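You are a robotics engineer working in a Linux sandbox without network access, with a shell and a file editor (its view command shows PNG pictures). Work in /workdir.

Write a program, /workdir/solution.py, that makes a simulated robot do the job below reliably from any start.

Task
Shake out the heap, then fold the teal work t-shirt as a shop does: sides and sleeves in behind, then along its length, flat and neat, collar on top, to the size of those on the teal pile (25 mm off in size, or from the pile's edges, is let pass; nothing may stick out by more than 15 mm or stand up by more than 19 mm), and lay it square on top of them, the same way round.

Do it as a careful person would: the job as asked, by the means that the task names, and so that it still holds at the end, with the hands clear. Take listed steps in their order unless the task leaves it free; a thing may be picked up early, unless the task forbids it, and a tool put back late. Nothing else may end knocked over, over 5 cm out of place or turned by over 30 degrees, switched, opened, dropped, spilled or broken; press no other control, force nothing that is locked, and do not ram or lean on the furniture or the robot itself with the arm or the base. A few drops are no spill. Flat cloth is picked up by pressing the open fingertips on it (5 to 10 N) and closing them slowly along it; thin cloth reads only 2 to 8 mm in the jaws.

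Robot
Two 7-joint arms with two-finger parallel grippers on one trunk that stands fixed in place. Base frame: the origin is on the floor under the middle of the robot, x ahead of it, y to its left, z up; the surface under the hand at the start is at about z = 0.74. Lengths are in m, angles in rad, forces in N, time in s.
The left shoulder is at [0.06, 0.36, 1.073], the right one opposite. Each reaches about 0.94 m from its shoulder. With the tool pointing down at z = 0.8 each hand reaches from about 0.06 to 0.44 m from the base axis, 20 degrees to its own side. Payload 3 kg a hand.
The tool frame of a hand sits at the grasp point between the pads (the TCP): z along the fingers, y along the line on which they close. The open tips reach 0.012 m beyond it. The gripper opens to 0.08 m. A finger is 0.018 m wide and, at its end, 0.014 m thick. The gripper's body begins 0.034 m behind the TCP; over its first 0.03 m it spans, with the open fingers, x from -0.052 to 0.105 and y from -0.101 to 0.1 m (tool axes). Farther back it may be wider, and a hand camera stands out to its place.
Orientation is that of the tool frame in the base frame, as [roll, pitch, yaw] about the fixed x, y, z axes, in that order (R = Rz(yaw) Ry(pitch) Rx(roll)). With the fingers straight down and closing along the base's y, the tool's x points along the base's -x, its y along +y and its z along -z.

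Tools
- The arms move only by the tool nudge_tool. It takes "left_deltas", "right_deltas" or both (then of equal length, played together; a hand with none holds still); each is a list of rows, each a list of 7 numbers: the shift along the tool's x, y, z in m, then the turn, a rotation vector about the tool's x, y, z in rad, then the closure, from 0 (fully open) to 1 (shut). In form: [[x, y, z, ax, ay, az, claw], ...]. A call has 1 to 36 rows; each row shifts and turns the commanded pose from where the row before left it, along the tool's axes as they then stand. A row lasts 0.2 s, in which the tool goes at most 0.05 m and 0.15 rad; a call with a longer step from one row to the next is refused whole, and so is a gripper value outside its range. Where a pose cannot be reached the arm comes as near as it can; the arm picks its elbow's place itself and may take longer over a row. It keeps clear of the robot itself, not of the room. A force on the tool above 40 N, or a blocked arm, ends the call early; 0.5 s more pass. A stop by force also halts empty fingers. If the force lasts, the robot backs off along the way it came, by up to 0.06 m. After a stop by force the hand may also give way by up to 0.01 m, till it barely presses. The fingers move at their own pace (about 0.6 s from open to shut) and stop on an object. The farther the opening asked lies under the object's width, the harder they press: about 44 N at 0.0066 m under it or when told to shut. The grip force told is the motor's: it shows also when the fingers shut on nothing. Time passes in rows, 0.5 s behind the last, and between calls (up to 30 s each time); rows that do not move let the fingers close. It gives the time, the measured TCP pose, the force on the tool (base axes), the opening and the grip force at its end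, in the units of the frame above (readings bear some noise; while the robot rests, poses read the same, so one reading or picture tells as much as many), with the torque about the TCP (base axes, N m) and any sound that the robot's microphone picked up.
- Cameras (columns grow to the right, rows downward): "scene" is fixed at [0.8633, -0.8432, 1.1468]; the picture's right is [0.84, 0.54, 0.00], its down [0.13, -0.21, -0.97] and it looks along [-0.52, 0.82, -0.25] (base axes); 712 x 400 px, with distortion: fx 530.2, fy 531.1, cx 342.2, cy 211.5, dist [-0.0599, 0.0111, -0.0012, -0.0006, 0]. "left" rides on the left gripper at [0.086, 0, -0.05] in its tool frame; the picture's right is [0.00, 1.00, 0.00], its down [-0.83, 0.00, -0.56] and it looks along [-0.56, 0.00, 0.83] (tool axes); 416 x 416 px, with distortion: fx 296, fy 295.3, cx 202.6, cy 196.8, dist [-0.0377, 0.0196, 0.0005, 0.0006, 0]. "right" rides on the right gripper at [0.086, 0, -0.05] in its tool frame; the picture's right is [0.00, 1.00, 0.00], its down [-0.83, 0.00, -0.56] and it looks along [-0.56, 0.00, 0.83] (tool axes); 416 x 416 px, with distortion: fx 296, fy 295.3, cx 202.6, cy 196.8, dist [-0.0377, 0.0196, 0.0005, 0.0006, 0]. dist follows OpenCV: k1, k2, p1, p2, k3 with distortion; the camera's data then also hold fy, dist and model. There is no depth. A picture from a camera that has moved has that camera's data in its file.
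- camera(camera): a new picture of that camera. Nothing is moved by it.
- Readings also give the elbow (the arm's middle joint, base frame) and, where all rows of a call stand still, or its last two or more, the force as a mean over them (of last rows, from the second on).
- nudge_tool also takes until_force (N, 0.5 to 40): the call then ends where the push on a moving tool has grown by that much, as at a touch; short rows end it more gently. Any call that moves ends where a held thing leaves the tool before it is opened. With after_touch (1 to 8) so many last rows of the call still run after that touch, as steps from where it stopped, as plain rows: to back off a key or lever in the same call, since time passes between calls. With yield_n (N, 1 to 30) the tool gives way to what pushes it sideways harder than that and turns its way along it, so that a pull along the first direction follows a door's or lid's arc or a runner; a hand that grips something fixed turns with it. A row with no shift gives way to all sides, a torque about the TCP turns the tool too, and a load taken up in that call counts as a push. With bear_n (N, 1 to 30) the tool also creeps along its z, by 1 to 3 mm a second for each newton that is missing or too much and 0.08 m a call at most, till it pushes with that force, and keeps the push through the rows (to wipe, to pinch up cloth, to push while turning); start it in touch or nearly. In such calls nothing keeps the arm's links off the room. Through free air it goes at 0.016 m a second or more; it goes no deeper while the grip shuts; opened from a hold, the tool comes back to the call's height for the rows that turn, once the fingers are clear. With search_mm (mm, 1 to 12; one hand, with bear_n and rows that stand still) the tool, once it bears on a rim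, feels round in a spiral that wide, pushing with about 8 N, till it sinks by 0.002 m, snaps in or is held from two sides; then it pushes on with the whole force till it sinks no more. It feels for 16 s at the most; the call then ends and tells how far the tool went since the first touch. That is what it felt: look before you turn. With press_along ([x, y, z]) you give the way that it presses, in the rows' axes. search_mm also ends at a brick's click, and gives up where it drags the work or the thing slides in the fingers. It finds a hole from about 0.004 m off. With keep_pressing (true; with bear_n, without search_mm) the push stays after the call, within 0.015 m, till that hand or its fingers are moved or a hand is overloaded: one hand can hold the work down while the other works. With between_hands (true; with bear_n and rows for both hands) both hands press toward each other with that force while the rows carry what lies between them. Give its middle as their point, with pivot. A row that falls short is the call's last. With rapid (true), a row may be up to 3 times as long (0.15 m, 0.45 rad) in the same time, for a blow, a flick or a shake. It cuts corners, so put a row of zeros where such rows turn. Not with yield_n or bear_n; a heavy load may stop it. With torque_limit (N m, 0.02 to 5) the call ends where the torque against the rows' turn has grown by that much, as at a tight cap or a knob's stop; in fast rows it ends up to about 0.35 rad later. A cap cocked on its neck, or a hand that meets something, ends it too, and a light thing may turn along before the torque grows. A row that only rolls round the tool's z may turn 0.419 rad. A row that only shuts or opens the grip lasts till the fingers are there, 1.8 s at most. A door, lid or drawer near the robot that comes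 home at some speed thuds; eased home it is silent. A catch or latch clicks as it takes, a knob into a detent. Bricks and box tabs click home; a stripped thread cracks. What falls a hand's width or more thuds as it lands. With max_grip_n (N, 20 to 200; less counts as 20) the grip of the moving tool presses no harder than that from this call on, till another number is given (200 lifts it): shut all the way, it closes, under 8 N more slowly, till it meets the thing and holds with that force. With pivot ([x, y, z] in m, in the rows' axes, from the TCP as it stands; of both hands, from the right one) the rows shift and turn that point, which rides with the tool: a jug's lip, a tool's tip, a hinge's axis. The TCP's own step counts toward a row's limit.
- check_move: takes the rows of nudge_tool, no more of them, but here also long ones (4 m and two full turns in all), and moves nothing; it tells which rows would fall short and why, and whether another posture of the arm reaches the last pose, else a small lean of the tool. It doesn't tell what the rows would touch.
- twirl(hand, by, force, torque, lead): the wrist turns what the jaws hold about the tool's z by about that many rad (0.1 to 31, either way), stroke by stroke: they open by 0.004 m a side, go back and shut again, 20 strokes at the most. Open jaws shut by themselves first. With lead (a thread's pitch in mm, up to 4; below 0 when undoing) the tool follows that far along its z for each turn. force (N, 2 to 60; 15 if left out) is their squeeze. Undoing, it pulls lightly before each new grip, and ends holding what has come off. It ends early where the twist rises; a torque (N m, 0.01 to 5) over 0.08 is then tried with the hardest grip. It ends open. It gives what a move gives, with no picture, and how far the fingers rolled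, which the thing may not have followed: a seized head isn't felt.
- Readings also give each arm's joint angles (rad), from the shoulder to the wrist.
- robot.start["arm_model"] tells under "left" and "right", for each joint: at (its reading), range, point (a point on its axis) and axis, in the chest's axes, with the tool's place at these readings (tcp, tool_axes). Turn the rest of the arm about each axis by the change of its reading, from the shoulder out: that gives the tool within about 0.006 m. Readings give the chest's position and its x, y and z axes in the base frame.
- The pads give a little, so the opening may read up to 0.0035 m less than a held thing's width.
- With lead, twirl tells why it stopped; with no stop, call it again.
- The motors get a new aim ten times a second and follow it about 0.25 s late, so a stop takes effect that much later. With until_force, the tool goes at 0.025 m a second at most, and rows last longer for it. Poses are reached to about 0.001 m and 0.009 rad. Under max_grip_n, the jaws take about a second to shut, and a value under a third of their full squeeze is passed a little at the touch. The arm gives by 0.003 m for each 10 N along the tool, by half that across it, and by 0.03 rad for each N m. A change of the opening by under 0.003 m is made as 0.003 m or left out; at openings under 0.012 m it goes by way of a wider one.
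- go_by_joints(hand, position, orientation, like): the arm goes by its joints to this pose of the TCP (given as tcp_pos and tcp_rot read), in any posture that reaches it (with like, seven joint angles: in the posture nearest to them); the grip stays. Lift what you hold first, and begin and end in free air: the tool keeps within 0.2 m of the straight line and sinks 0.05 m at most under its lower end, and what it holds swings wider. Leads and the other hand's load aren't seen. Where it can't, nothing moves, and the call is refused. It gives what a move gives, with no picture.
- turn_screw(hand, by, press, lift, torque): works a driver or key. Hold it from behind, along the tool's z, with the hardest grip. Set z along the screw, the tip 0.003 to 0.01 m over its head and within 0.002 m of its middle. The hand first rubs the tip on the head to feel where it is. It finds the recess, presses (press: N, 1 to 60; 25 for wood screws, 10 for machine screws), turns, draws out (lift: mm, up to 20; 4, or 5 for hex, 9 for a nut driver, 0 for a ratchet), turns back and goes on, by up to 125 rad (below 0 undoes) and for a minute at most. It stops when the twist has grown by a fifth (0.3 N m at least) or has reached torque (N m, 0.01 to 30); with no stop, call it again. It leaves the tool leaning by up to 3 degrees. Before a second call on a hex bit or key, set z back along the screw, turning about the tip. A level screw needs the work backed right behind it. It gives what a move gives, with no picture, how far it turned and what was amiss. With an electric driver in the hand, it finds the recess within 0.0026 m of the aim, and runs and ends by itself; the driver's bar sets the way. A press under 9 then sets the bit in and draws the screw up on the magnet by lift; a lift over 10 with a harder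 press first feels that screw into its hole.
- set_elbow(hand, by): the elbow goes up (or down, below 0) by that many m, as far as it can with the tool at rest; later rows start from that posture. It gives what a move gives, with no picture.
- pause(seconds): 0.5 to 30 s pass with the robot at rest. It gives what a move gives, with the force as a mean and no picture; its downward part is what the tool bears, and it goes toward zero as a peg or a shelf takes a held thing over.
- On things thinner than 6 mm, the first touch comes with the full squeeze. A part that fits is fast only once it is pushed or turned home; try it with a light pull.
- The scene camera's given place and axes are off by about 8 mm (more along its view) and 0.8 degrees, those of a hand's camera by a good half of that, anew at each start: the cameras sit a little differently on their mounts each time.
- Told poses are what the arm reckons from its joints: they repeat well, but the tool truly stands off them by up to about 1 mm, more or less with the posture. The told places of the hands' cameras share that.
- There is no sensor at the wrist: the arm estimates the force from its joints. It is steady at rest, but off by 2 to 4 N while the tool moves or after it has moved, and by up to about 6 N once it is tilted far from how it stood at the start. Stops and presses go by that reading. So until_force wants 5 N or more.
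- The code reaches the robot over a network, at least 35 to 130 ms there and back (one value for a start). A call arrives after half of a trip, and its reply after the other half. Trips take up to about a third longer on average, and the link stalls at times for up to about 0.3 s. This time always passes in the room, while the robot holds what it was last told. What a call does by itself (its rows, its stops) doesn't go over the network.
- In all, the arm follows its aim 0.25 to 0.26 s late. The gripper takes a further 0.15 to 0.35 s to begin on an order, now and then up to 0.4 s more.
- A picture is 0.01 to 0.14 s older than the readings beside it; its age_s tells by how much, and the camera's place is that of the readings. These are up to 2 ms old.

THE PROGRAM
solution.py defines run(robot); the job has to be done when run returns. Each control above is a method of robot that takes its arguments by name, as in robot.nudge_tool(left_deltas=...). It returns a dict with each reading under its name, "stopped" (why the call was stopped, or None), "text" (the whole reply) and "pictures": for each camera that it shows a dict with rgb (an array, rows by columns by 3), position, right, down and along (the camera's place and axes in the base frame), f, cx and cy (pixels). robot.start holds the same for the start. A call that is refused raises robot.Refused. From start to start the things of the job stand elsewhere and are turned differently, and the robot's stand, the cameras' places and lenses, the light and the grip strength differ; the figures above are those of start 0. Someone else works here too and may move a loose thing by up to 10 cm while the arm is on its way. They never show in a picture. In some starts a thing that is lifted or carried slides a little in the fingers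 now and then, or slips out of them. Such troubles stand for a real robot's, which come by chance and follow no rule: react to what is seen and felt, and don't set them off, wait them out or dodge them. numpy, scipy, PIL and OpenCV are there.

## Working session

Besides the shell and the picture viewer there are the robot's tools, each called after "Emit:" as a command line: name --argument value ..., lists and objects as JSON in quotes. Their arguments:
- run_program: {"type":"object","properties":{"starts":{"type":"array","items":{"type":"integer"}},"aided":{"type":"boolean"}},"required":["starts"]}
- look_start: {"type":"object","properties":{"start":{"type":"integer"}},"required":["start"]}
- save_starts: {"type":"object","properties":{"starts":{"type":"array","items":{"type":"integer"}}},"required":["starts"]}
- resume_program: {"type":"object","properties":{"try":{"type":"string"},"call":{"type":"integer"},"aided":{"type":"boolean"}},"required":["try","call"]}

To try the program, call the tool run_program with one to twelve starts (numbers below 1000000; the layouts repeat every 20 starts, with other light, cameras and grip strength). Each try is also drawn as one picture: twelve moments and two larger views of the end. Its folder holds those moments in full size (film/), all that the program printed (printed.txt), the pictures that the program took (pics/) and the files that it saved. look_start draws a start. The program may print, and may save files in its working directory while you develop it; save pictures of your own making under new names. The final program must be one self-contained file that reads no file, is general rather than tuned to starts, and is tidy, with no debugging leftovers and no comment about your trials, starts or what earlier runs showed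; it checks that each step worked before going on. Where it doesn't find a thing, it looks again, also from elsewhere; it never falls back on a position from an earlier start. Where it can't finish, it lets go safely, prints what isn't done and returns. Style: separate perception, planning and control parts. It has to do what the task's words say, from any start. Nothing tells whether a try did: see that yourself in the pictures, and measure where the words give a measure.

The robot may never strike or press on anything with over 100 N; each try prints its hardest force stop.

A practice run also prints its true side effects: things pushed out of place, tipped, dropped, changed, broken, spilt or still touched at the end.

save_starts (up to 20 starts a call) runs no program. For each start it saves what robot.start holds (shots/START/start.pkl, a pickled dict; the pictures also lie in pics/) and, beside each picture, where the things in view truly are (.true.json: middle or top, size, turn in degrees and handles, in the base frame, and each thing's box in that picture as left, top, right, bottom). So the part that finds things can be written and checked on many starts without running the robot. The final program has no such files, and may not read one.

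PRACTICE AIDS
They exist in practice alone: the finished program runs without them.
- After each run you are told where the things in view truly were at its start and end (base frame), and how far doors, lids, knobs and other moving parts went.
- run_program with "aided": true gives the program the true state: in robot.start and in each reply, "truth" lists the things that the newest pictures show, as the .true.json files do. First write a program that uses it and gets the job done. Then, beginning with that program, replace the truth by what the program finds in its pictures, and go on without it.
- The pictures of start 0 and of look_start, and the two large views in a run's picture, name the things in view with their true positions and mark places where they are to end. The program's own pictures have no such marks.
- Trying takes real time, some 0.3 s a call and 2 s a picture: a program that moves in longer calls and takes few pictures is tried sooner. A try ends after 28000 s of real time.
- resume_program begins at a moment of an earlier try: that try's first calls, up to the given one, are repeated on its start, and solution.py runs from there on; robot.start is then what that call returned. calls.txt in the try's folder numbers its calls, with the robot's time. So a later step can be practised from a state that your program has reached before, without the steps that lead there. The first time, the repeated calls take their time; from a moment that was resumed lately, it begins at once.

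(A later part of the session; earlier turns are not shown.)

```bash
cd /workdir; cat src/5_job.py src/9_dev.py; cat dev/x7.py dev/m11.py
```

```text
# ------------------------------------------------------------------- the job

FOLDING_PLACE = Frame((0.25, -0.14), rad(10))
MIDDLE_Y = -0.12
DIAGONAL = 0.65
SIDE_SLACK = 0.055
LENGTH_SLACK = 0.04
PUSH_LEAN = rad(16)
SWING_ROWS = 7


class Job:
    def __init__(self, robot):
        self.arms = Arms(robot)
        self.pile = None
        self.views = []

    def calibrate(self):
        """Find how each hand camera sits on its mount, from four views of the table."""
        views = {hand: [] for hand in HANDS}
        for eye, target, yaw in [((0.35, 0.18, 1.15), (0.5, 0.2), 40), ((0.62, 0.2, 1.2), (0.5, 0.2), -160),
                                 ((0.5, 0.3, 1.25), (0.52, 0.1), -70), ((0.38, 0.22, 1.4), (0.55, 0.12), 0)]:
            self.arms.go({hand: camera_pose(hand, vec(eye[0], MIDDLE_Y + SIDE[hand] * eye[1], eye[2]),
                                            vec(target[0], MIDDLE_Y + SIDE[hand] * target[1], TABLE),
                                            SIDE[hand] * rad(yaw)) for hand in HANDS})
            for hand in HANDS:
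                views[hand].append(self.arms.look(hand))
        self.arms.mounts = {hand: calibrate(views[hand]) for hand in HANDS}
        dbg('mounts', mounts=self.arms.mounts)  #DEV

    def survey(self):
        """Look down with both cameras; returns the shirt's patch."""
        arms = self.arms
        arms.go({"left": camera_pose("left", vec(0.40, 0.02, 1.42), vec(0.64, -0.08, TABLE), 0),
                 "right": camera_pose("right", vec(0.40, -0.42, 1.42), vec(0.62, -0.44, TABLE), 0)})
        self.views = [arms.look(hand) for hand in HANDS]
        self.pile = track_pile(self.views[1], self.pile) if self.pile else find_pile(self.views[1])
        if self.pile is None:
            raise Trouble("the pile is not in sight")
        return self.shirt_in(self.views)

    def shirt_in(self, views):
        shirt = find_shirt(views, self.pile)
        if shirt is None:
            raise Trouble("the shirt is not in sight")
        dbg('shirt', self.pile.origin, self.pile.turn, shirt.area, shirt=shirt.outline, pile=self.pile.corners())  #DEV
        return shirt

    def pinch_tip(self, hand, shirt, tip):
        inward = shirt.inward(tip)
        dbg('tip', hand, tip, inward, marks=[tip])  #DEV
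        self.arms.pinch({hand: pinch_pose(hand, tip + 0.02 * inward, inward)})

    def take_lobe(self, shirt):
        for place in shirt.lobes():
            for hand in ("right", "left"):
                if can_pinch(hand, place):
                    self.pinch_tip(hand, shirt, place)
                    return hand
        raise Trouble("the shirt is out of reach")

    def hang(self, hand, over):
        """Lift the shirt clear of the table; returns the length that hangs down."""
        arms, other = self.arms, OTHER[hand]
        grip = vec(0.52, MIDDLE_Y - 0.02, 1.6)
        watch = camera_pose(other, vec(0.36, grip[1] + 0.62 * SIDE[other], 1.05), vec(*grip[:2], 1.05))
        arms.go({hand: [pose(hand, vec(*over, max(arms.place(hand)[2], 1.0))), pose(hand, grip, lean=rad(80))],
                 other: [shifted(arms.here(other), dz=0.1 * (arms.place(other)[2] < 1.1)), watch]}, calm=SWING_ROWS)
        arms.check_grip([hand])
        length = hanging_length(arms.look(other), self.pile, arms.place(hand))
        dbg('length', hand, length)  #DEV
        if length < 0.15:
            raise Trouble("the shirt does not hang from the hand")
        return length

    def take_lowest(self, hand, length):
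        """Trail the lowest tip onto the table and pinch it with the other hand."""
        arms, other = self.arms, OTHER[hand]
        way = vec(0, SIDE[hand])
        spot = vec(0.55, MIDDLE_Y) - 0.1 * way
        touch = pose(hand, vec(*spot, TABLE + length + 0.02))
        trailed = pose(hand, vec(*(spot + 0.38 * way), TABLE + max(length - 0.2, 0.15)))
        watch = camera_pose(other, vec(*(spot - 0.1 * way), 1.2), vec(*(spot + 0.07 * way), TABLE), angle(way))
        arms.go({hand: [touch, trailed], other: [arms.here(other), watch]}, calm=SWING_ROWS)
        shirt = self.shirt_in([arms.look(other)])
        self.pinch_tip(other, shirt, shirt.tip(-way))

    def pair(self, x, z, apart, y=MIDDLE_Y):
        """Both hands side by side, with the cloth between them."""
        return {hand: pose(hand, vec(x, y + SIDE[hand] * apart / 2, z), 0) for hand in HANDS}

    def carry(self, pairs, **options):
        self.arms.go({hand: [pair[hand] for pair in pairs] for hand in HANDS}, **options)

    def raised(self):
        return {hand: shifted(self.arms.here(hand), dz=0.15 * (self.arms.place(hand)[2] < 0.85)) for hand in HANDS}

    def tighten(self, most):
        """Move the hands apart till the cloth is taut; returns how far apart they should stay."""
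        arms = self.arms
        way = unit(arms.place("left") - arms.place("right"))
        arms.go({hand: shifted(arms.here(hand), *(SIDE[hand] * most / 2 * way)) for hand in HANDS},
                slack=1, until_force=5)
        arms.check_grip(HANDS)
        apart = norm(arms.place("left") - arms.place("right")) - 0.012
        dbg('apart', apart)  #DEV
        return apart

    def lay_diagonal(self, keeper, length):
        """Trail the shirt out on the table from both hands; one keeps its hold, the other looks."""
        arms, free, apart = self.arms, OTHER[keeper], length - 0.06
        self.carry([self.raised(), self.pair(0.78, 1.24, apart)], calm=6)
        arms.check_grip(HANDS)
        self.carry([self.pair(0.78, 1.18, apart), self.pair(0.40, 0.94, apart), self.pair(0.36, 0.84, apart - 0.02)])
        arms.let_go([free])
        arms.go({free: camera_pose(free, vec(0.45, MIDDLE_Y + SIDE[free] * 0.2, 1.35),
                                   vec(0.6, MIDDLE_Y + SIDE[free] * 0.1, TABLE), 0)})
        return self.shirt_in([arms.look(free)])

    def show_hem(self):
        """Hold the shirt by its sleeves and trail its hem out on the table."""
        self.carry([self.raised(), self.pair(0.62, 1.32, 0.57)])
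        apart = self.tighten(0.14)
        self.carry([self.pair(0.86, 1.3, apart)], calm=6)
        self.carry([self.pair(0.86, 1.23, apart), self.pair(0.42, 1.0, apart), self.pair(0.35, 0.84, apart - 0.05)])
        self.arms.let_go(HANDS)

    def shake_and_lay(self, corners):
        """Take both hem corners, shake the shirt out and lay it with its collar toward the robot."""
        arms, place = self.arms, FOLDING_PLACE
        across = unit(corners["left"] - corners["right"])
        down = -perp(across)
        grips = {hand: corners[hand] - 0.018 * down - 0.015 * SIDE[hand] * across for hand in HANDS}
        dbg('hem', corners, marks=list(corners.values()))  #DEV
        arms.pinch({hand: pinch_pose(hand, grips[hand], across, angle(down) - SIDE[hand] * np.pi) for hand in HANDS})

        def held(v, z, apart):
            return {hand: sheet_pose(hand, vec(*place.point(v, SIDE[hand] * apart / 2), z),
                                     place.turn + np.pi, place.along) for hand in HANDS}

        self.carry([self.raised(), held(0.2, 1.42, norm(grips["left"] - grips["right"]) - 0.03)], calm=SWING_ROWS)
        apart = self.tighten(0.1)
        flicks = [held(0.2, z, apart) for z in (1.5, 1.5, 1.39, 1.39) * 2 + (1.42,)]
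        arms.play({hand: [shifted(f[hand], closure=1) for f in flicks] for hand in HANDS}, rapid=True)
        self.carry([held(-0.04, 1.42, apart)], calm=SWING_ROWS)
        self.carry([held(v, z, apart) for v, z in np.linspace((-0.04, TABLE + 0.46), (0.6, TABLE + 0.04), 8)])
        arms.check_grip(HANDS)
        arms.let_go(HANDS)

    def find_the_hem(self, hand, over):
        """From a hold on one tip, work round the shirt till its hem lies out; returns the hem's corners."""
        arms = self.arms
        for _ in range(3):
            length = self.hang(hand, over)
            self.take_lowest(hand, length)
            if length > DIAGONAL:
                break
            over = (arms.place("left") + arms.place("right"))[:2] / 2
            arms.go({hand: pose(hand, vec(*arms.place(hand)[:2], TABLE + 0.1))})
            arms.let_go([hand])
            hand = OTHER[hand]
        shirt, free = self.lay_diagonal(hand, length), OTHER[hand]
        if find_hem(shirt):
            arms.let_go([hand])
        else:
            self.pinch_tip(free, shirt, shirt.tip(unit(vec(1, 0.6 * SIDE[free]))))
            self.show_hem()
        corners = find_hem(self.survey())
        if not corners:
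            raise Trouble("the hem does not lie out")
        return corners

    def open_out(self):
        shirt = self.survey()
        self.shake_and_lay(self.find_the_hem(self.take_lobe(shirt), shirt.middle))
        self.arms.go({'left': camera_pose('left', vec(.36, -.13, 1.1), vec(.32, -.13, TABLE), -QUARTER), 'right': pose('right', vec(.45, -.6, 1.2))})  #DEV
        self.arms.look('left')  #DEV

    def fold_side(self, hand, shirt, body, hinges):
        """Turn one side in: its own hand takes the hem corner, the other reaches under for the sleeve."""
        arms, side, other = self.arms, SIDE[hand], OTHER[hand]
        holds = {other: sleeve_end(shirt, body, side, other), hand: (-0.028, edge_at(shirt, body, -0.03, side) - V['inset'])}
        grips = {h: body.point(v, side * u) for h, (v, u) in holds.items()}
        landings = {h: body.point(v, side * (2 * hinges(v) - u + SIDE_SLACK)) for h, (v, u) in holds.items()}
        dbg('grips', holds, marks=[*grips.values(), *landings.values()])  #DEV
        clear = pose(hand, vec(0.7, grips[hand][1], 1.25), body.turn + np.pi)
        arms.go({hand: clear, other: low_pose(other, vec(0.4, MIDDLE_Y - side * 0.05, 1.0), 30)})
        arms.pinch({other: low_pose(other, vec(*grips[other], TABLE + 0.012), 30)})
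        lifted = low_pose(other, vec(*(grips[other] - 0.01 * side * body.across), TABLE + 0.05))
        arms.go({other: [shifted(arms.here(other), dz=0.03), lifted]})
        arms.pinch({hand: pinch_pose(hand, grips[hand], body.across, body.turn + np.pi)}, V['opening'])
        yaw = arms.here(hand)[3]
        arms.go({hand: [upright_pose(hand, p, yaw) for p in fold_arc(grips[hand], landings[hand], V['rise'], 0.02, 0.032)],
                 other: [low_pose(other, p) for p in fold_arc(grips[other], landings[other], V['rise'] - 0.1, 0.045, 0.04)]}, step=0.04)
        arms.check_grip(HANDS)
        arms.wipe_off(HANDS, -0.025 * side * body.across)
        arms.go({hand: clear})

    def fold_sides(self):
        width = self.pile.width
        shirt = self.survey()
        body = self.body(shirt, FOLDING_PLACE)
        length = body.length
        self.fold_side("right", shirt, body, lambda v: width / 2)
        shirt = self.survey()
        body = self.body(shirt, body)
        self.fold_side("left", shirt, body, lambda v: width - edge_at(shirt, body, np.clip(v, -0.45, -0.05), -1))
        return length

    def body(self, shirt, guess):
        body = fit_body(shirt, guess)
        dbg('body', body.origin, np.degrees(body.turn), body.length, body.width)  #DEV
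        dbg('edges', [[round(edge_at(shirt, body, v, side) * 1000) for v in np.arange(-0.55, 0, 0.05)] for side in (1, -1)])  #DEV
        return body

    def fold_length(self, length):
        """Bring the hem over to the shoulders."""
        arms, shirt = self.arms, self.survey()
        strip = self.body(shirt, FOLDING_PLACE)
        fold, arcs, poses = self.pile.length + 0.01 - length, {}, {}
        holds = {hand: SIDE[hand] * (edge_at(shirt, strip, -0.08, SIDE[hand]) - 0.025) for hand in HANDS}
        level = next(v for v in np.arange(-0.06, -0.2, -0.005)
                     if all(stretch(hand, vec(*strip.point(v, u), TABLE + 0.012), (0, 0)) < 0.70 for hand, u in holds.items()))
        dbg('length fold', fold, level)  #DEV
        for hand, u in holds.items():
            grip, landing = strip.point(level, u), strip.point(2 * fold - level + LENGTH_SLACK, u)
            poses[hand] = pinch_pose(hand, grip, strip.along)
            arcs[hand] = [upright_pose(hand, p, poses[hand][3]) for p in fold_arc(grip, landing, 0.6, 0.017, 0.05)]
        arms.pinch(poses)
        arms.go(arcs, step=0.04)
        arms.check_grip(HANDS)
        arms.let_go(HANDS)
        return strip

    def push_board(self, goal, side):
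        """Slide the board with the right hand's open fingertips against one long edge."""
        arms, track = self.arms, push_track(self.pile, goal, side)
        dbg('push', self.pile.origin, np.degrees(self.pile.turn), goal.origin, np.degrees(goal.turn), marks=[p for p, _ in track])  #DEV

        def against(k, z, back=0.0):
            place, facing = track[k]
            return pose("right", vec(*(place - back * heading(facing)), z), facing, PUSH_LEAN * heading(facing), 0.0)

        arms.go({"right": [against(0, 1.0, 0.04), against(0, TABLE + 0.08, 0.03), against(0, TABLE + 0.02, 0.025)]}, slack=0.01)
        arms.press(["right"], 5, 0.0)
        z = arms.place("right")[2] + 0.002
        arms.go({"right": [against(0, z, 0.02)] + [against(k, z) for k in range(len(track))]}, step=0.012, slack=0.012)
        arms.robot.camera(camera='scene')  #DEV
        arms.go({"right": [against(-1, z + 0.004, 0.04), against(-1, 1.0, 0.05)]})

    def lay_on_pile(self, shirt, strip, length):
        """Lift the packet by its fold, which turns it face up, and lay it on the pile collar first."""
        arms, pile = self.arms, self.pile
        end = end_of(shirt, strip)
        edges = {hand: SIDE[hand] * edge_at(shirt, strip, end - 0.03, SIDE[hand]) for hand in HANDS}
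        holds = {hand: edges[hand] - SIDE[hand] * 0.018 for hand in HANDS}
        half = (holds["left"] - holds["right"]) / 2 + 0.002
        length += end
        dbg('packet', end, edges, length)  #DEV

        def held(frame, v, z, middle=0.0):
            return {hand: upright_pose(hand, vec(*frame.point(v, middle + SIDE[hand] * half), z), frame.turn - QUARTER)
                    for hand in HANDS}

        middle = (holds["left"] + holds["right"]) / 2
        arms.pinch({hand: pinch_pose(hand, strip.point(end - 0.012, holds[hand]), strip.along, strip.turn - QUARTER)
                    for hand in HANDS})
        track = laying_track(pile, length)
        self.carry([held(strip, end - back, TABLE + up, middle) for back, up in ((0.03, 0.1), (0.12, 0.3), (0.14, length + 0.11))]
                   + [held(pile, track[0][0], track[0][1] + 0.02)], calm=SWING_ROWS)
        arms.check_grip(HANDS)
        arms.robot.camera(camera='scene')  #DEV
        self.carry([held(pile, v, z) for v, z in track], step=0.03)
        arms.let_go(HANDS)

    def stack(self, strip, length):
        self.survey()
        home = self.pile
        beside = Frame(strip.point(0.15 - length, -strip.width / 2 - 0.03 - self.pile.width / 2 - BOARD_RIM), strip.turn)
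        beside = Frame(beside.point((0.46 - beside.origin[0]) / beside.along[0], 0), rad(12))
        self.push_board(beside, -1)
        self.pile = Rectangle(beside.origin, beside.turn, home.length, home.width)
        self.lay_on_pile(self.survey(), strip, length)
        self.inspect()
        self.push_board(home, 1)
        self.pile = home
        self.inspect()

    def inspect(self):
        arms = self.arms
        arms.go({"left": pose("left", vec(0.4, 0.1, 1.2)),
                 "right": camera_pose("right", vec(*self.pile.point(-0.1, 0), 1.3), vec(*self.pile.origin, PILE_TOP), self.pile.turn)})
        view = arms.look("right")
        self.pile = track_pile(view, self.pile)
        dbg('pile', self.pile.origin, np.degrees(self.pile.turn))  #DEV
        arms.robot.camera(camera='scene')  #DEV


V = dict(inset=0.014, opening=PINCH_OPENING, rise=0.7)


def run(robot):
    job = Job(robot)
    try:
        job.calibrate()
        job.open_out()
        length = job.fold_sides()
        job.stack(job.fold_length(length), length)
    except Trouble as trouble:
        print("Not done:", trouble)




import pickle, sys, time
_log = open('log.txt', 'w')
np.set_printoptions(precision=3, suppress=True, linewidth=200)
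_state = dict(n=0, t0=time.time(), k=0)
def _fmt(a):
    if isinstance(a, (float, np.floating)): return '%.3f' % a
    if isinstance(a, dict): return '{' + ', '.join(f'{k}: {_fmt(v)}' for k, v in a.items()) + '}'
    if isinstance(a, (list, tuple)): return '[' + ', '.join(map(_fmt, a)) + ']'
    return str(a)
def dbg(tag, *a, **data):
    print('  *', tag, *map(_fmt, a), file=_log, flush=True)
    if data:
        _state['k'] += 1
        pickle.dump(data, open(f"d{_state['n']:03d}_{_state['k']:02d}_{tag}.pkl", 'wb'))
class _Proxy:
    def __init__(s, r): s.r = r; s.start = r.start; s.Refused = r.Refused
    def __getattr__(s, name):
        def call(**kw):
            f = sys._getframe(1); names = []
            while f and len(names) < 2:
                if f.f_code.co_name not in ('send', 'play', 'go', 'look', '<listcomp>', '<dictcomp>'): names.append(f.f_code.co_name)
                f = f.f_back
            rep = getattr(s.r, name)(**kw); _state['n'] += 1; n = _state['n']
            if name == 'camera':
                c = kw['camera']; pic = dict(rep['pictures'][c]); pic['truth'] = rep.get('truth'); pic['hand'] = c
                if c in HANDS: pic['tcp'] = rep.get(c + '_tcp_pos'); pic['rot'] = rep.get(c + '_tcp_rot')
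                pickle.dump(pic, open(f'p{n:03d}_{names[0]}_{c}.pkl', 'wb'))
                t = [t for t in rep.get('truth') or [] if 'work' in t['name']]
                for q in rep.get('truth') or []:
                    if 'work' not in q['name'] and 'timber' not in q['name'] and names[0] == 'inspect' and c != 'scene': print('    TRUE', {k: q[k] for k in q if k not in ('box', 'handles')}, file=_log)
                print(f'#{n} camera {c}', *([] if not t else [{k: t[0][k] for k in ('own_corners', 'neck', 'top_z', 'lies_open')}]), file=_log, flush=True)
            elif name == 'check_move': pass
            else:
                hs = [h for h in HANDS if h + '_deltas' in kw or kw.get('hand') == h]
                print(f'#{n}', '<'.join(names), 't=%.1f real=%.0f' % (rep['clock'], time.time() - _state['t0']), rep.get('stopped') or '',
                      *[f"\n    {h[0]} p={np.array(rep[h+'_tcp_pos'])} F={rep[h+'_contact_force']} w={rep[h+'_gripper_width']} q={np.round(rep[h+'_joint angles'],1).tolist()}" for h in hs], file=_log, flush=True)
                if not rep['text'].startswith('clock'): print('    TEXT', rep['text'].split('clock:')[0].strip(), file=_log, flush=True)
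            return rep
        return call
_run = run
def run(robot):
    _state['rng'] = np.random.default_rng(int(next(iter(robot.start['pictures'].values()))['rgb'].sum())) if robot.start.get('pictures') else np.random.default_rng(0)
    _run(_Proxy(robot))
def run(robot):
    job = Job(robot); job.arms.mounts = MOUNTS
    try:
        job.stack(job.fold_length(0.677), 0.677)
    except Trouble as trouble:
        print("Not done:", trouble)
MOUNTS={"left":vec(-0.00174, -0.00365, -0.00756, 0.00539, -0.00246, -0.00349),"right":vec(0.00212, -0.00362, 0.00492, -0.00036, 0.00428, 0.00213)}
```

```bash
cd /workdir; cat runs/021_start11/log.txt | cut -c1-260; tail -30 runs/021_start11/calls.txt | cut -c1-200; cat dev/e4.py
```

```text
#1 survey<fold_length t=220.5 real=570  
    l p=[0.47  0.011 1.35 ] F=[2.3, -0.1, 0.8] w=0.0783 q=[0.4, 0.1, 0.2, 1.2, 0.3, 2.0, 0.7] 
    r p=[ 0.468 -0.42   1.348] F=[2.1, -1.3, 1.1] w=0.0778 q=[-0.2, -0.2, 0.0, 1.5, -0.1, 2.1, -0.1]
#2 camera left {'own_corners': [[0.838, 0.075, 0.755], [0.871, -0.092, 0.752], [0.364, -0.233, 0.759], [0.386, -0.128, 0.767]], 'neck': [0.247, -0.174, 0.707], 'top_z': 0.799, 'lies_open': 0.46}
#3 camera right {'own_corners': [[0.838, 0.075, 0.755], [0.871, -0.092, 0.752], [0.364, -0.233, 0.759], [0.386, -0.128, 0.767]], 'neck': [0.247, -0.174, 0.707], 'top_z': 0.799, 'lies_open': 0.46}
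  * shirt [ 0.485 -0.738] 0.112 0.153
  * body [ 0.867 -0.017] 13.918 0.667 0.245
  * edges [[123, 123, 121, 122, 122, 123, 123, 122, 121, 123, 123], [114, 113, 116, 120, 122, 122, 123, 123, 123, 122, 122]]
  * length fold -0.313 -0.090
#4 pinch<fold_length t=225.3 real=582  
    l p=[0.757 0.06  0.763] F=[0.8, 1.2, 1.3] w=0.0493 q=[0.3, 1.1, 0.1, 1.1, -0.1, 0.9, -0.9] 
    r p=[ 0.801 -0.133  0.763] F=[0.9, -0.4, 1.6] w=0.0489 q=[0.2, 1.2, 0.2, 1.0, -0.3, 1.0, -1.4]
#5 press<pinch t=226.3 real=590  
    l p=[0.757 0.06  0.76 ] F=[1.3, 1.6, 2.2] w=0.0493 q=[0.3, 1.1, 0.1, 1.1, -0.1, 0.9, -0.9] 
    r p=[ 0.802 -0.132  0.759] F=[-1.1, 0.2, 2.5] w=0.0489 q=[0.2, 1.2, 0.2, 1.0, -0.3, 1.0, -1.4]
#6 pinch<fold_length t=231.9 real=630  
    l p=[0.757 0.059 0.757] F=[-1.5, -0.8, 6.7] w=0.0061 q=[0.3, 1.1, 0.1, 1.1, -0.1, 0.9, -0.9] 
    r p=[ 0.802 -0.132  0.757] F=[0.7, -0.9, 6.8] w=0.0029 q=[0.2, 1.2, 0.2, 1.0, -0.3, 1.0, -1.4]
#7 fold_length<run t=235.7 real=663  
    l p=[ 0.362 -0.04   0.786] F=[0.8, -0.4, 2.0] w=0.0037 q=[0.7, 0.4, 0.2, 2.4, -0.3, 0.4, -0.2] 
    r p=[ 0.408 -0.23   0.788] F=[0.5, -1.6, 2.3] w=0.0029 q=[0.0, 0.2, 0.2, 2.8, -0.3, 0.2, -1.2]
#8 let_go<fold_length t=238.1 real=685  
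    l p=[ 0.363 -0.039  0.885] F=[0.4, -0.1, -0.1] w=0.0496 q=[0.6, 0.2, 0.3, 2.4, -0.1, 0.6, -0.3] 
    r p=[ 0.408 -0.229  0.888] F=[0.4, -1.3, 0.4] w=0.0496 q=[-0.1, -0.2, 0.4, 2.8, 0.2, 0.5, -1.6]
#9 survey<stack t=241.6 real=690  
    l p=[0.47  0.01  1.351] F=[0.5, 0.8, 1.8] w=0.0796 q=[0.4, 0.1, 0.2, 1.2, 0.3, 2.0, 0.7] 
    r p=[ 0.469 -0.421  1.348] F=[0.4, 0.6, -0.3] w=0.0796 q=[-0.5, -0.2, 0.3, 1.5, -0.0, 2.1, -0.2]
#10 camera left {'own_corners': [[0.436, -0.049, 0.791], [0.477, -0.21, 0.775], [0.371, -0.231, 0.758], [0.394, -0.124, 0.763]], 'neck': [0.247, -0.17, 0.712], 'top_z': 0.808, 'lies_open': 0.24}
#11 camera right {'own_corners': [[0.436, -0.049, 0.791], [0.477, -0.21, 0.775], [0.371, -0.231, 0.758], [0.394, -0.124, 0.763]], 'neck': [0.247, -0.17, 0.712], 'top_z': 0.808, 'lies_open': 0.24}
  * shirt [ 0.485 -0.738] 0.112 0.078
  * push [ 0.485 -0.738] 6.404 [ 0.46  -0.434] 12.000
#12 push_board<stack t=246.6 real=696  
    r p=[ 0.5   -0.93   0.762] F=[1.8, 0.0, -0.2] w=0.0796 q=[-1.0, 1.1, 0.1, 1.0, 0.1, 1.2, -2.7]
#13 press<push_board t=247.6 real=698  
    r p=[ 0.5   -0.928  0.758] F=[1.6, -1.8, -0.1] w=0.0796 q=[-1.0, 1.1, 0.1, 1.1, 0.1, 1.2, -2.7]
#14 push_board<stack t=254.8 real=713  
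    r p=[ 0.491 -0.6    0.763] F=[2.0, -4.1, 8.9] w=0.0796 q=[-0.8, 0.5, 0.2, 2.2, 0.2, 0.6, -2.5]
#15 camera scene {'own_corners': [[0.436, -0.049, 0.791], [0.477, -0.21, 0.775], [0.371, -0.231, 0.758], [0.394, -0.124, 0.763]], 'neck': [0.247, -0.17, 0.712], 'top_z': 0.808, 'lies_open': 0.24}
#16 push_board<stack t=255.8 real=718 stopped in row 2 (right hand): the force on the tool passed its limit at 40 N (the readings are from after the stop); the commanded pose is now the measured one 
    r p=[ 0.493 -0.608  0.763] F=[0.8, -2.6, 3.2] w=0.0796 q=[-0.8, 0.5, 0.2, 2.2, 0.2, 0.6, -2.5]
74 182.2 s nudge_tool
75 187.8 s nudge_tool
76 192.9 s nudge_tool
77 195.9 s nudge_tool
78 196.9 s nudge_tool
79 202.4 s nudge_tool
80 206.1 s nudge_tool
81 207.2 s nudge_tool
82 208.8 s nudge_tool
83 213.2 s nudge_tool
84 219.2 s nudge_tool
85 219.3 s camera
86 219.4 s camera
87 219.7 s camera
88 220.5 s nudge_tool
89 220.6 s camera
90 220.6 s camera
91 225.3 s nudge_tool
92 226.3 s nudge_tool
93 231.9 s nudge_tool
94 235.7 s nudge_tool
95 238.1 s nudge_tool
96 241.6 s nudge_tool
97 241.7 s camera
98 241.8 s camera
99 246.6 s nudge_tool
100 247.6 s nudge_tool
101 254.8 s nudge_tool
102 254.9 s camera
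103 255.8 s nudge_tool
def push(b,c,u,dist,lean):
    lean=rad(lean)*u; yaw=angle(u)+np.pi
    def at(s,z): return pose('right',A(*(c+u*s),z),yaw,lean,0)
    z=TABLE+.0165
    print(span('right',at(-.195,z)[:3],lean))
    b.go('to',right=[at(-.195,.9),at(-.195,.83)],slack=.008)
    b.go('down',right=at(-.195,z),slack=.008)
    b.shot('right')
    for k in range(2):
        b.go('push',step=.012,right=at(-.17+dist*(k+1)/2,z),slack=.01)
        b.shot('right'); print([t for t in b.last['truth'] if 'work' not in t['name']])
    b.go('off',right=[at(-.2+dist,z),at(-.2+dist,.9)])
    b.shot('right'); print([t for t in b.last['truth'] if 'work' not in t['name']])
def topdrag(b,c,u,dist):
    w=pose('right',A(*c,.81),0,0,0)
    b.go('to',right=[shifted(w,dz=.1),w],slack=.008)
    b.note(b.r.nudge_tool(right_deltas=[[0,0,0,0,0,0,0]]*4,bear_n=15),'press')
    w=b.here('right')
    b.go('drag',right=shifted(w,*(u*dist)),step=.012,opts=dict(bear_n=15))
    b.go('off',right=shifted(b.here('right'),dz=.15))
    b.shot('right'); print([t for t in b.last['truth'] if 'work' not in t['name']])
def pile(b):
    b.go('look',right=camera_pose('right',A(.36,-.7,1.35),A(.52,-.7,TABLE),yaw=0),left=pose('left',A(.4,.3,1.1)))
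    pic=b.shot('right','pile')
    m=teal(ortho(pic,.785)); m[:,int((1.1-.41)/.002):]=0
    n,lab,st,_=cv2.connectedComponentsWithStats(m.astype(np.uint8)); k=1+np.argmax(st[1:,4])
    r,c=np.nonzero(lab==k); P=np.c_[.15+r*.002,-1.1+c*.002]
    c,sz,a=cv2.minAreaRect(P.astype(np.float32)); a=(a+45)%90-45; print('pile',c,sz,a)
    return A(*c)+heading(rad(a))*.01,rad(a)
def calib(b):
    for k,(e,t,yaw) in enumerate([((.36,.22,1.4),(.55,.12),0),((.5,.3,1.25),(.52,.1),-70),((.62,.2,1.2),(.5,.2),-160),((.35,.16,1.15),(.5,.2),40)]):
        b.go('cal',**{h:camera_pose(h,A(e[0],-.1+SIDE[h]*e[1],e[2]),A(t[0],-.1+SIDE[h]*t[1],TABLE),yaw=rad(yaw)*SIDE[h]) for h in HANDS})
        for h in HANDS: b.shot(h,'cal')
def run(robot):
    b=Bot(robot)
    try:
        calib(b)
        print(robot.check_move(right_deltas=[[-.6,0,0,0,0,0,0]]))
        c,a=pile(b)
        if b.rng.random()<.6: push(b,c,heading(a+np.pi/2),.08,8)
        else: topdrag(b,c,heading(a+np.pi/2),.08)
        c,a=pile(b)
        push(b,c,heading(a-np.pi/2),.08,28)
        c,a=pile(b)
    except Trouble as e: print('TROUBLE',e); builtins.print(e)
```

View /workdir/runs/021_start11/film.png

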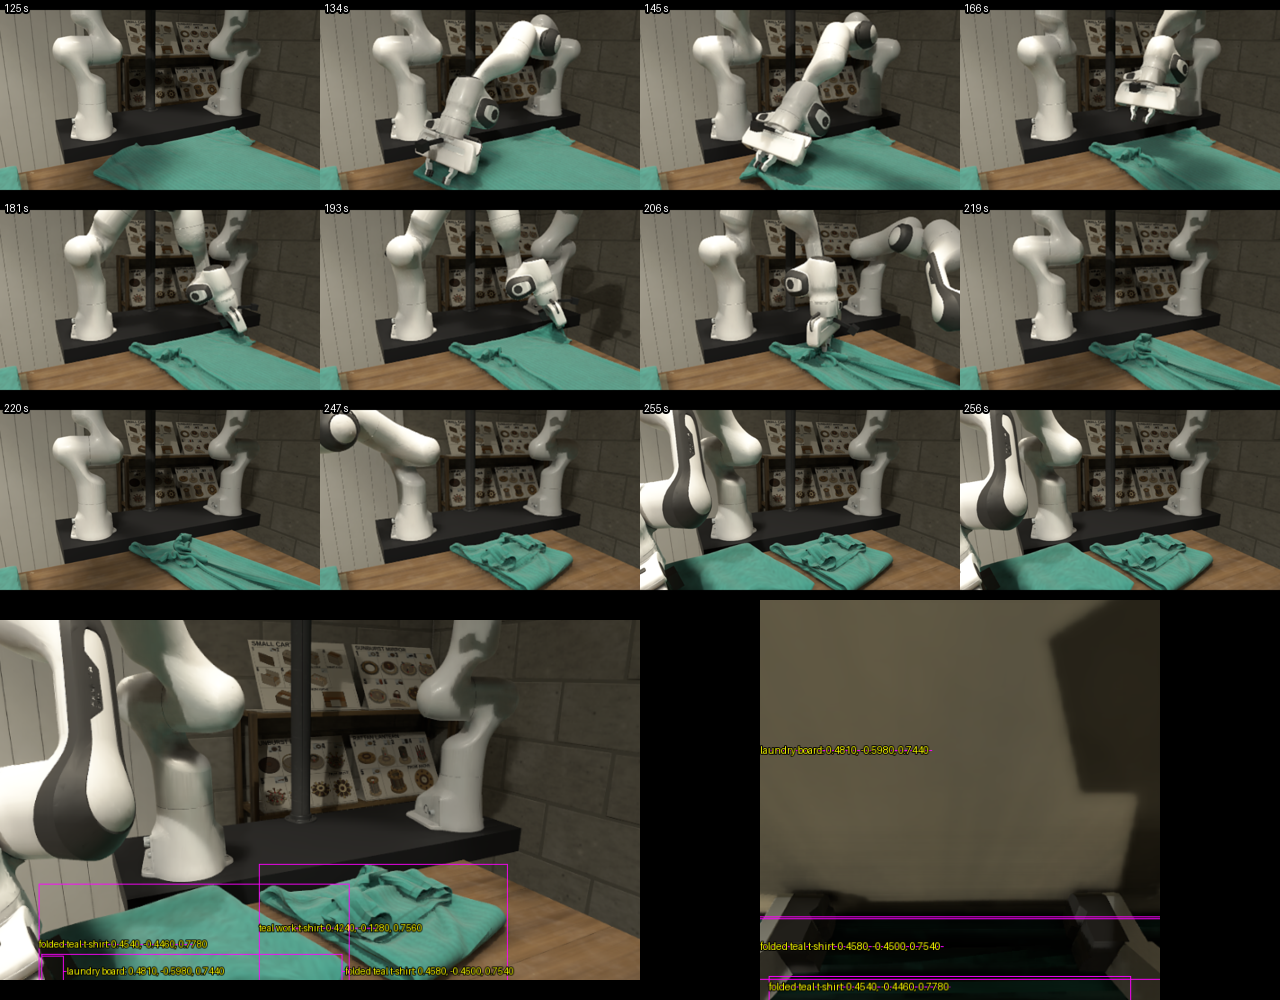

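```bash
cd /workdir; ls -la dev; for f in x2 x3 x4 x5 x6; do echo "== $f"; cat dev/$f.py; done | cut -c1-220
```

```text
total 8452
drwxr-xr-x 2 agent agent    4096 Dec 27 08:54 .
drwxr-xr-x 9 agent agent    4096 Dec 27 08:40 ..
-rw-r--r-- 1 agent agent    6241 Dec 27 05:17 base.py
-rw-r--r-- 1 agent agent    1162 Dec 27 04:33 cam.py
-rw-r--r-- 1 agent agent     593 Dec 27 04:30 e1.py
-rw-r--r-- 1 agent agent    2406 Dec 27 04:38 e2.py
-rw-r--r-- 1 agent agent    2127 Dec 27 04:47 e3.py
-rw-r--r-- 1 agent agent    2318 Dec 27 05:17 e4.py
-rw-r--r-- 1 agent agent    1705 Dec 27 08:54 ik.py
-rwxr-xr-x 1 agent agent     139 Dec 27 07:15 lg.sh
-rw-r--r-- 1 agent agent 3012357 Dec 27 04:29 m0.png
-rw-r--r-- 1 agent agent 3124872 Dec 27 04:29 m1.png
-rw-r--r-- 1 agent agent     147 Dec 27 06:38 m11.py
-rw-r--r-- 1 agent agent    1152 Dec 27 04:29 mont.py
-rw-r--r-- 1 agent agent     664 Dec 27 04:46 pics.py
-rw-r--r-- 1 agent agent     531 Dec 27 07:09 q.py
-rw-r--r-- 1 agent agent     491 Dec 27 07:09 sc.py
-rw-r--r-- 1 agent agent     966 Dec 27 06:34 sv.py
-rw-r--r-- 1 agent agent    2262 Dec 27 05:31 t2.py
-rw-r--r-- 1 agent agent     905 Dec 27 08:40 t3.py
-rw-r--r-- 1 agent agent    1466 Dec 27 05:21 tools.py
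-rw-r--r-- 1 agent agent  890225 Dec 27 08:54 v.png
-rw-r--r-- 1 agent agent 1501241 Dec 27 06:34 v1.png
-rw-r--r-- 1 agent agent    1943 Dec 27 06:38 x1.py
-rw-r--r-- 1 agent agent    3339 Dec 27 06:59 x2.py
-rw-r--r-- 1 agent agent    4390 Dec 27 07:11 x3.py
-rw-r--r-- 1 agent agent    4618 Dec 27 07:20 x4.py
-rw-r--r-- 1 agent agent    1871 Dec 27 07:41 x5.py
-rw-r--r-- 1 agent agent    2646 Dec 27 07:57 x6.py
-rw-r--r-- 1 agent agent     188 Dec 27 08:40 x7.py
== x2
def fold_over(self, moves, closing=None, rise=0.6, spread=False, land=0.03):
    """moves: hand -> (grip, landing)"""
    arms = self.arms
    arms.pinch({hand: pinch_pose(hand, grip, landing - grip) for hand, (grip, landing) in moves.items()})
    ways = {}
    for hand, (grip, landing) in moves.items():
        start = arms.here(hand); reach = norm(landing - grip) / 2
        ways[hand] = []
        for t in np.linspace(0, np.pi, 9)[1:]:
            xy = grip + (landing - grip) * (1 - np.cos(t)) / 2
            z = TABLE + 0.017 + (land - 0.017) * t / np.pi + rise * reach * np.sin(t)
            ways[hand].append(pose(hand, vec(*xy, z), start[3]))
    arms.go(ways, step=0.04)
    arms.check_grip(moves)
    if spread:
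        arms.send({hand: [[0] * 6 + [1]] * 3 for hand in moves}, bear_n=3)
        arms.send({hand: [[0] * 6 + [PINCH_OPENING]] for hand in moves}, bear_n=3)
    arms.let_go(list(moves))
Job.fold_over = fold_over

def scene(job):
    job.arms.robot.camera(camera='scene')

def run(robot):
    job = Job(robot); job.arms.mounts = MOUNTS; arms = job.arms
    try:
        shirt = job.survey()
        body = fit_body(shirt, FOLDING_PLACE)
        dbg('body', body.origin, np.degrees(body.turn), body.length, body.width)
        half = 0.14
        def sleeve(side, shirt):
            v, u = body.coords(shirt.points)
            ok = (shirt.points[:, 0] > 0.29) & (shirt.points[:, 1] < 0.17)
            score = np.where(ok, side * u - 8 * (v + 0.49) ** 2, -1); k = np.argmax(score)
            v, u = v[k], edge_at(shirt, body, v[k], side) - 0.015
            return body.point(v, side * u), body.point(v + 0.02, side * (2 * half - u + 0.028))
        for hand in HANDS:
            moves = {hand: sleeve(SIDE[hand], shirt)}
            dbg('moves', moves, marks=[p for m in moves.values() for p in m])
            job.fold_over(moves, spread=True, land=0.022)
            shirt = job.survey()
            dbg('edges', [[round(edge_at(shirt, body, v, side), 3) for v in np.arange(-0.55, 0, 0.05)] for side in (1, -1)])
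        scene(job)
        moves = {hand: (body.point(-0.08, SIDE[hand] * 0.115), body.point(-0.64 + 0.08 + 0.028, SIDE[hand] * 0.115)) for hand in HANDS}
        job.fold_over(moves, rise=0.6, land=0.04)
        shirt = job.survey(); scene(job)
        v, u = body.coords(shirt.points); end = np.median([v[abs(u - k) < 0.01].max() for k in np.linspace(-0.1, 0.1, 11)])
        dbg('fold', end)
        arms.pinch({hand: pinch_pose(hand, body.point(end - 0.012, SIDE[hand] * 0.11), body.along) for hand in HANDS})
        yaws = {hand: arms.here(hand)[3] for hand in HANDS}
        def held(v, z, lean=0):
            return {hand: pose(hand, vec(*body.point(v, SIDE[hand] * 0.11), z), yaws[hand], rad(lean) * body.along) for hand in HANDS}
        job.carry([held(end - 0.03, TABLE + 0.1), held(end - 0.12, TABLE + 0.3), held(end - 0.15, TABLE + 0.45), held(-0.1, TABLE + 0.45, 20)], calm=5)
        scene(job)
        job.carry([held(-0.1, TABLE + 0.39, 20), held(-0.16, TABLE + 0.33, 20), held(-0.3, TABLE + 0.2, 20)], step=0.03)
        scene(job)
        job.carry([held(-0.47, TABLE + 0.06, 20), held(-0.5, TABLE + 0.035, 10)], step=0.03)
        scene(job)
        arms.let_go(HANDS)
        job.survey(); scene(job)
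    except Trouble as trouble:
        print("Not done:", trouble)
== x3
def fold_over(self, moves, rise=0.6, land=0.03, sweep=0.04):
    """moves: hand -> (grip, landing)"""
    arms = self.arms
    arms.pinch({hand: pinch_pose(hand, grip, landing - grip) for hand, (grip, landing) in moves.items()})
    ways = {}
    for hand, (grip, landing) in moves.items():
        start = arms.here(hand); reach = norm(landing - grip) / 2
        ways[hand] = []
        for t in np.linspace(0, np.pi, 9)[1:]:
            xy = grip + (landing - grip) * (1 - np.cos(t)) / 2
            z = TABLE + 0.017 + (land - 0.017) * t / np.pi + rise * reach * np.sin(t)
            ways[hand].append(pose(hand, vec(*xy, z), start[3]))
    arms.go(ways, step=0.04)
    arms.check_grip(moves)
    self.release({hand: unit(landing - grip) for hand, (grip, landing) in moves.items()}, sweep)
Job.fold_over = fold_over
def release(self, ways, sweep):
    arms = self.arms
    arms.send({hand: [[0] * 6 + [0.7]] for hand in ways})
    arms.go({hand: [shifted(arms.here(hand), *(sweep * way), 0.002), shifted(arms.here(hand), *(sweep * way), 0.1)] for hand, way in ways.items()}, step=0.03)
Job.release = release

def scene(job):
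    job.arms.robot.camera(camera='scene')

def run(robot):
    job = Job(robot); job.arms.mounts = MOUNTS; arms = job.arms
    try:
        shirt = job.survey()
        body = fit_body(shirt, FOLDING_PLACE)
        dbg('body', body.origin, np.degrees(body.turn), body.length, body.width)
        half = 0.142
        def edges(): dbg('edges', [[round(edge_at(shirt, body, v, side), 3) for v in np.arange(-0.55, 0, 0.05)] for side in (1, -1)])
        def sleeve(side, shirt):
            v, u = body.coords(shirt.points)
            ok = (shirt.points[:, 0] > 0.29) & (shirt.points[:, 1] < 0.17)
            score = np.where(ok, side * u - 8 * (v + 0.49) ** 2, -1); k = np.argmax(score)
            v, u = v[k], edge_at(shirt, body, v[k], side) - 0.015
            to = 2 * half - u + 0.028
            return body.point(v, side * u), body.point(v - 0.12 * (u - to), side * to)
        for hand in HANDS:
            moves = {hand: sleeve(SIDE[hand], shirt)}
            dbg('moves', moves, marks=[p for m in moves.values() for p in m])
            job.fold_over(moves)
            shirt = job.survey(); edges()
        for hand in HANDS:
            side = SIDE[hand]; edge = edge_at(shirt, body, -0.08, side)
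            if edge > half + 0.005:
                free = 2 * edge - body.width / 2 + 0.02
                job.fold_over({hand: (body.point(-0.08, side * (free + 0.012)), body.point(-0.08, side * (free + 0.012 - 2 * (edge - half + 0.005))))}, rise=0.3)
                shirt = job.survey(); edges()
        scene(job)
        moves = {hand: (body.point(-0.06, SIDE[hand] * 0.115), body.point(-0.64 + 0.06 + 0.028, SIDE[hand] * 0.115)) for hand in HANDS}
        job.fold_over(moves, rise=0.6, land=0.045, sweep=0.02)
        shirt = job.survey(); scene(job)
        v, u = body.coords(shirt.points); end = np.median([v[abs(u - k) < 0.01].max() for k in np.linspace(-0.1, 0.1, 11)])
        us = {hand: SIDE[hand] * (edge_at(shirt, body, end - 0.03, SIDE[hand]) - 0.018) for hand in HANDS}
        dbg('fold', end, us)
        arms.pinch({hand: pinch_pose(hand, body.point(end - 0.012, us[hand]), body.along) for hand in HANDS})
        yaws = {hand: arms.here(hand)[3] for hand in HANDS}
        def held(v, z, lean=0):
            return {hand: pose(hand, vec(*body.point(v, us[hand] + 0.003 * SIDE[hand]), z), yaws[hand], rad(lean) * body.along) for hand in HANDS}
        job.carry([held(end - 0.03, TABLE + 0.1), held(end - 0.12, TABLE + 0.3), held(end - 0.15, TABLE + 0.45)], calm=5)
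        scene(job)
        job.carry([held(-0.16, TABLE + 0.45, 20)], calm=5)
        job.carry([held(-0.16, TABLE + 0.39, 20), held(-0.22, TABLE + 0.33, 20), held(-0.33, TABLE + 0.22, 20)], step=0.03)
        scene(job)
        job.carry([held(-0.5, TABLE + 0.06, 20), held(-0.53, TABLE + 0.035, 10)], step=0.03)
        arms.let_go(HANDS)
        job.survey(); scene(job)
        arms.go({hand: [shifted(held(-0.52, TABLE + 0.12)[hand], closure=0.4), held(-0.52, TABLE + 0.03)[hand]] for hand in HANDS})
        arms.send({hand: [[0] * 6 + [0.4]] * 3 for hand in HANDS}, bear_n=10)
        arms.go({hand: held(-0.52, TABLE + 0.12)[hand] for hand in HANDS})
        job.survey(); scene(job)
    except Trouble as trouble:
        print("Not done:", trouble)
== x4
def fold_over(self, moves, rise=0.6, land=0.03, sweep=0.04, pinch=True):
    """moves: hand -> (grip, landing)"""
    arms = self.arms
    if pinch: arms.pinch({hand: pinch_pose(hand, grip, landing - grip) for hand, (grip, landing) in moves.items()})
    ways = {}
    for hand, (grip, landing) in moves.items():
        start = arms.here(hand); reach = norm(landing - grip) / 2
        ways[hand] = []
        for t in np.linspace(0, np.pi, 9)[1:]:
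            xy = grip + (landing - grip) * (1 - np.cos(t)) / 2
            z = TABLE + 0.017 + (land - 0.017) * t / np.pi + rise * reach * np.sin(t)
            ways[hand].append(pose(hand, vec(*xy, z), start[3], easy_lean(hand, vec(*xy, z), most=34, limit=0.70)))
    arms.go(ways, step=0.04)
    arms.check_grip(moves)
    self.release({hand: unit(landing - grip) for hand, (grip, landing) in moves.items()}, sweep)
Job.fold_over = fold_over
def release(self, ways, sweep):
    arms = self.arms
    arms.send({hand: [[0] * 6 + [0.7]] for hand in ways})
    arms.go({hand: [shifted(arms.here(hand), *(sweep * way), 0.002), shifted(arms.here(hand), *(sweep * way), 0.1)] for hand, way in ways.items()}, step=0.03)
Job.release = release

def scene(job):
    job.arms.robot.camera(camera='scene')

def run(robot):
    job = Job(robot); job.arms.mounts = MOUNTS; arms = job.arms
    try:
        shirt = job.survey()
        body = fit_body(shirt, FOLDING_PLACE)
        dbg('body', body.origin, np.degrees(body.turn), body.length, body.width)
        half = 0.142
        def edges(): dbg('edges', [[round(edge_at(shirt, body, v, side), 3) for v in np.arange(-0.55, 0, 0.05)] for side in (1, -1)])
        def sleeve(side, shirt):
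            v, u = body.coords(shirt.points)
            ok = (shirt.points[:, 0] > 0.29) & (shirt.points[:, 1] < 0.17)
            score = np.where(ok, side * u - 8 * (v + 0.49) ** 2, -1); k = np.argmax(score)
            v, u = v[k], edge_at(shirt, body, v[k], side) - 0.015
            to = 2 * half - u + 0.028
            return body.point(v, side * u), body.point(v + 0.005, side * to)
        hems = {}
        for hand in HANDS:
            u = edge_at(shirt, body, -0.03, SIDE[hand]) - 0.02
            hems[hand] = (body.point(-0.028, SIDE[hand] * u), body.point(-0.028, SIDE[hand] * (2 * 0.134 - u + 0.028)))
        arms.pinch({hand: pinch_pose(hand, hems[hand][0], body.across, body.turn + np.pi) for hand in HANDS})
        for hand in HANDS:
            job.fold_over({hand: hems[hand]}, rise=0.9, sweep=0.025, pinch=False)
            if hand == 'left': arms.go({hand: pose(hand, vec(0.6, 0.2, 1.0))})
        shirt = job.survey(); edges()
        for hand in HANDS:
            moves = {hand: sleeve(SIDE[hand], shirt)}
            dbg('moves', moves, marks=[p for m in moves.values() for p in m])
            job.fold_over(moves)
            shirt = job.survey(); edges()
        scene(job)
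        moves = {hand: (body.point(-0.06, SIDE[hand] * 0.115), body.point(-0.64 + 0.06 + 0.028, SIDE[hand] * 0.115)) for hand in HANDS}
        job.fold_over(moves, rise=0.6, land=0.045, sweep=0.02)
        shirt = job.survey(); scene(job)
        v, u = body.coords(shirt.points); end = np.median([v[abs(u - k) < 0.01].max() for k in np.linspace(-0.1, 0.1, 11)])
        us = {hand: SIDE[hand] * (edge_at(shirt, body, end - 0.03, SIDE[hand]) - 0.018) for hand in HANDS}
        dbg('fold', end, us)
        arms.pinch({hand: pinch_pose(hand, body.point(end - 0.012, us[hand]), body.along) for hand in HANDS})
        yaws = {hand: arms.here(hand)[3] for hand in HANDS}
        def held(v, z, lean=0):
            return {hand: pose(hand, vec(*body.point(v, us[hand] + 0.003 * SIDE[hand]), z), yaws[hand], rad(lean) * body.along) for hand in HANDS}
        job.carry([held(end - 0.03, TABLE + 0.1), held(end - 0.12, TABLE + 0.3), held(end - 0.15, TABLE + 0.45)], calm=5)
        scene(job)
        job.carry([held(-0.16, TABLE + 0.45, 20)], calm=5)
        job.carry([held(-0.16, TABLE + 0.39, 20), held(-0.22, TABLE + 0.33, 20), held(-0.33, TABLE + 0.22, 20)], step=0.03)
        scene(job)
        job.carry([held(-0.5, TABLE + 0.06, 20), held(-0.53, TABLE + 0.035, 10)], step=0.03)
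        arms.let_go(HANDS)
        job.survey(); scene(job)
        arms.go({hand: [shifted(held(-0.52, TABLE + 0.12)[hand], closure=0.4), held(-0.52, TABLE + 0.03)[hand]] for hand in HANDS})
        arms.send({hand: [[0] * 6 + [0.4]] * 3 for hand in HANDS}, bear_n=10)
        arms.go({hand: held(-0.52, TABLE + 0.12)[hand] for hand in HANDS})
        job.survey(); scene(job)
    except Trouble as trouble:
        print("Not done:", trouble)
== x5
def sleeve_fold(self, hand, body, shirt, half, dv=0.01, rise=0.6, over=0.0, pull=0.0, back=0.05):
    arms, side = self.arms, SIDE[hand]
    v, u = body.coords(shirt.points)
    ok = (shirt.points[:, 0] > 0.29) & (shirt.points[:, 1] < 0.17)
    score = np.where(ok, side * u - 8 * (v + 0.49) ** 2, -1); k = np.argmax(score)
    v, u = v[k], edge_at(shirt, body, v[k], side) - 0.015
    to = 2 * half - u + 0.028
    arms.pinch({hand: pinch_pose(hand, body.point(v, side * u), body.across)})
    yaw = arms.here(hand)[3]
    at = lambda v, u, z: pose(hand, vec(*body.point(v, side * u), TABLE + z), yaw, 0)
    far = to - over; reach = (u - far) / 2
    way = [at(v + dv * min(1, t / 1.5), u + (far - u) * (1 - np.cos(t)) / 2, 0.017 + 0.018 * t / np.pi + rise * reach * np.sin(t)) for t in np.linspace(0, np.pi, 9)[1:]]
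    if over: way += [at(v + dv, far + over / 2, 0.035 + back), at(v + dv, to + 0.015, 0.035 + back), at(v + dv, to, 0.03)]
    if pull: way += [at(v + dv - pull, to, 0.03)]
    arms.go({hand: way}, step=0.04)
    arms.check_grip([hand])
    arms.send({hand: [[0] * 6 + [0.7]]})
    arms.go({hand: [shifted(arms.here(hand), *(-side * 0.02 * body.across), 0.004), shifted(arms.here(hand), *(-side * 0.02 * body.across), 0.1)]})
Job.sleeve_fold = sleeve_fold

def run(robot):
    job = Job(robot); job.arms.mounts = MOUNTS; arms = job.arms
    try:
        shirt = job.survey()
        body = fit_body(shirt, FOLDING_PLACE)
        def edges(): dbg('edges', [[round(edge_at(shirt, body, v, side), 3) for v in np.arange(-0.55, 0, 0.05)] for side in (1, -1)])
        job.sleeve_fold('left', body, shirt, 0.14, dv=0.005, over=0.1)
        shirt = job.survey(); edges()
        job.sleeve_fold('right', body, shirt, 0.135, dv=0.02, rise=0.9, pull=0.04)
        shirt = job.survey(); edges()
    except Trouble as trouble:
        print("Not done:", trouble)
== x6
def low_pose(hand, place, most=50):
    """A hand that reaches across under the other arm: the farther out, the flatter."""
    far = norm(place[:2] - SHOULDER[hand][:2])
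    return pose(hand, place, azimuth(hand, place) + np.pi, rad(np.clip(110 * (far - 0.35), 0, most)))

def side_fold(self, hand, body, shirt, half):
    arms, side, other = self.arms, SIDE[hand], OTHER[hand]
    v, u = body.coords(shirt.points)
    reach = np.linalg.norm(shirt.points - SHOULDER[other][:2], axis=1)
    deep = cv2.erode(shirt.mask.astype(np.uint8), disc(7))[shirt.mask] > 0
    ok = (shirt.points[:, 0] > 0.3) & (shirt.points[:, 1] < 0.165) & (reach < 0.86) & deep
    k = np.argmax(np.where(ok, side * u - 8 * (v + 0.48) ** 2, -1))
    grips = {other: (v[k], side * u[k]), hand: (-0.028, edge_at(shirt, body, -0.03, side) - 0.02)}
    dbg('grips', grips)
    at = {h: body.point(v, side * u) for h, (v, u) in grips.items()}
    arms.pinch({other: low_pose(other, vec(*at[other], TABLE + 0.012), 30)})
    arms.go({other: [shifted(arms.here(other), dz=0.03), low_pose(other, vec(*body.point(grips[other][0], side * (grips[other][1] - 0.01)), TABLE + 0.055))],
             hand: [pose(hand, vec(*at[hand], 1.0) - vec(0.1, 0, -0.2), body.turn + np.pi)] * 2})
    arms.pinch({hand: pinch_pose(hand, at[hand], body.across, body.turn + np.pi)})
    yaw = arms.here(hand)[3]
    ways = {h: [] for h in HANDS}
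    for t in np.linspace(0, np.pi, 9)[1:]:
        for h, (v, u) in grips.items():
            radius = u - half - 0.014
            place = vec(*body.point(v, side * (u - radius * (1 - np.cos(t)))), TABLE + 0.02 + 0.012 * t / np.pi + 0.85 * radius * np.sin(t))
            if h == other:
                place[2] = max(place[2], TABLE + 0.055 - 0.015 * t / np.pi)
                ways[h].append(low_pose(h, place))
            else:
                ways[h].append(pose(h, place, yaw, easy_lean(h, place, most=34, limit=0.70)))
    arms.go(ways, step=0.04)
    arms.check_grip(HANDS)
    self.release({h: -side * body.across for h in HANDS}, 0.025)
    arms.go({hand: pose(hand, vec(0.65, at[hand][1], 1.2))})
Job.side_fold = side_fold

def run(robot):
    job = Job(robot); job.arms.mounts = MOUNTS; arms = job.arms
    try:
        shirt = job.survey()
        body = fit_body(shirt, FOLDING_PLACE)
        def edges(): dbg('edges', [[round(edge_at(shirt, body, v, side), 3) for v in np.arange(-0.55, 0, 0.05)] for side in (1, -1)])
        for hand in ('right', 'left'):
            job.side_fold(hand, body, shirt, 0.137)
            shirt = job.survey(); edges()
        scene(job)
    except Trouble as trouble:
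        print("Not done:", trouble)
```

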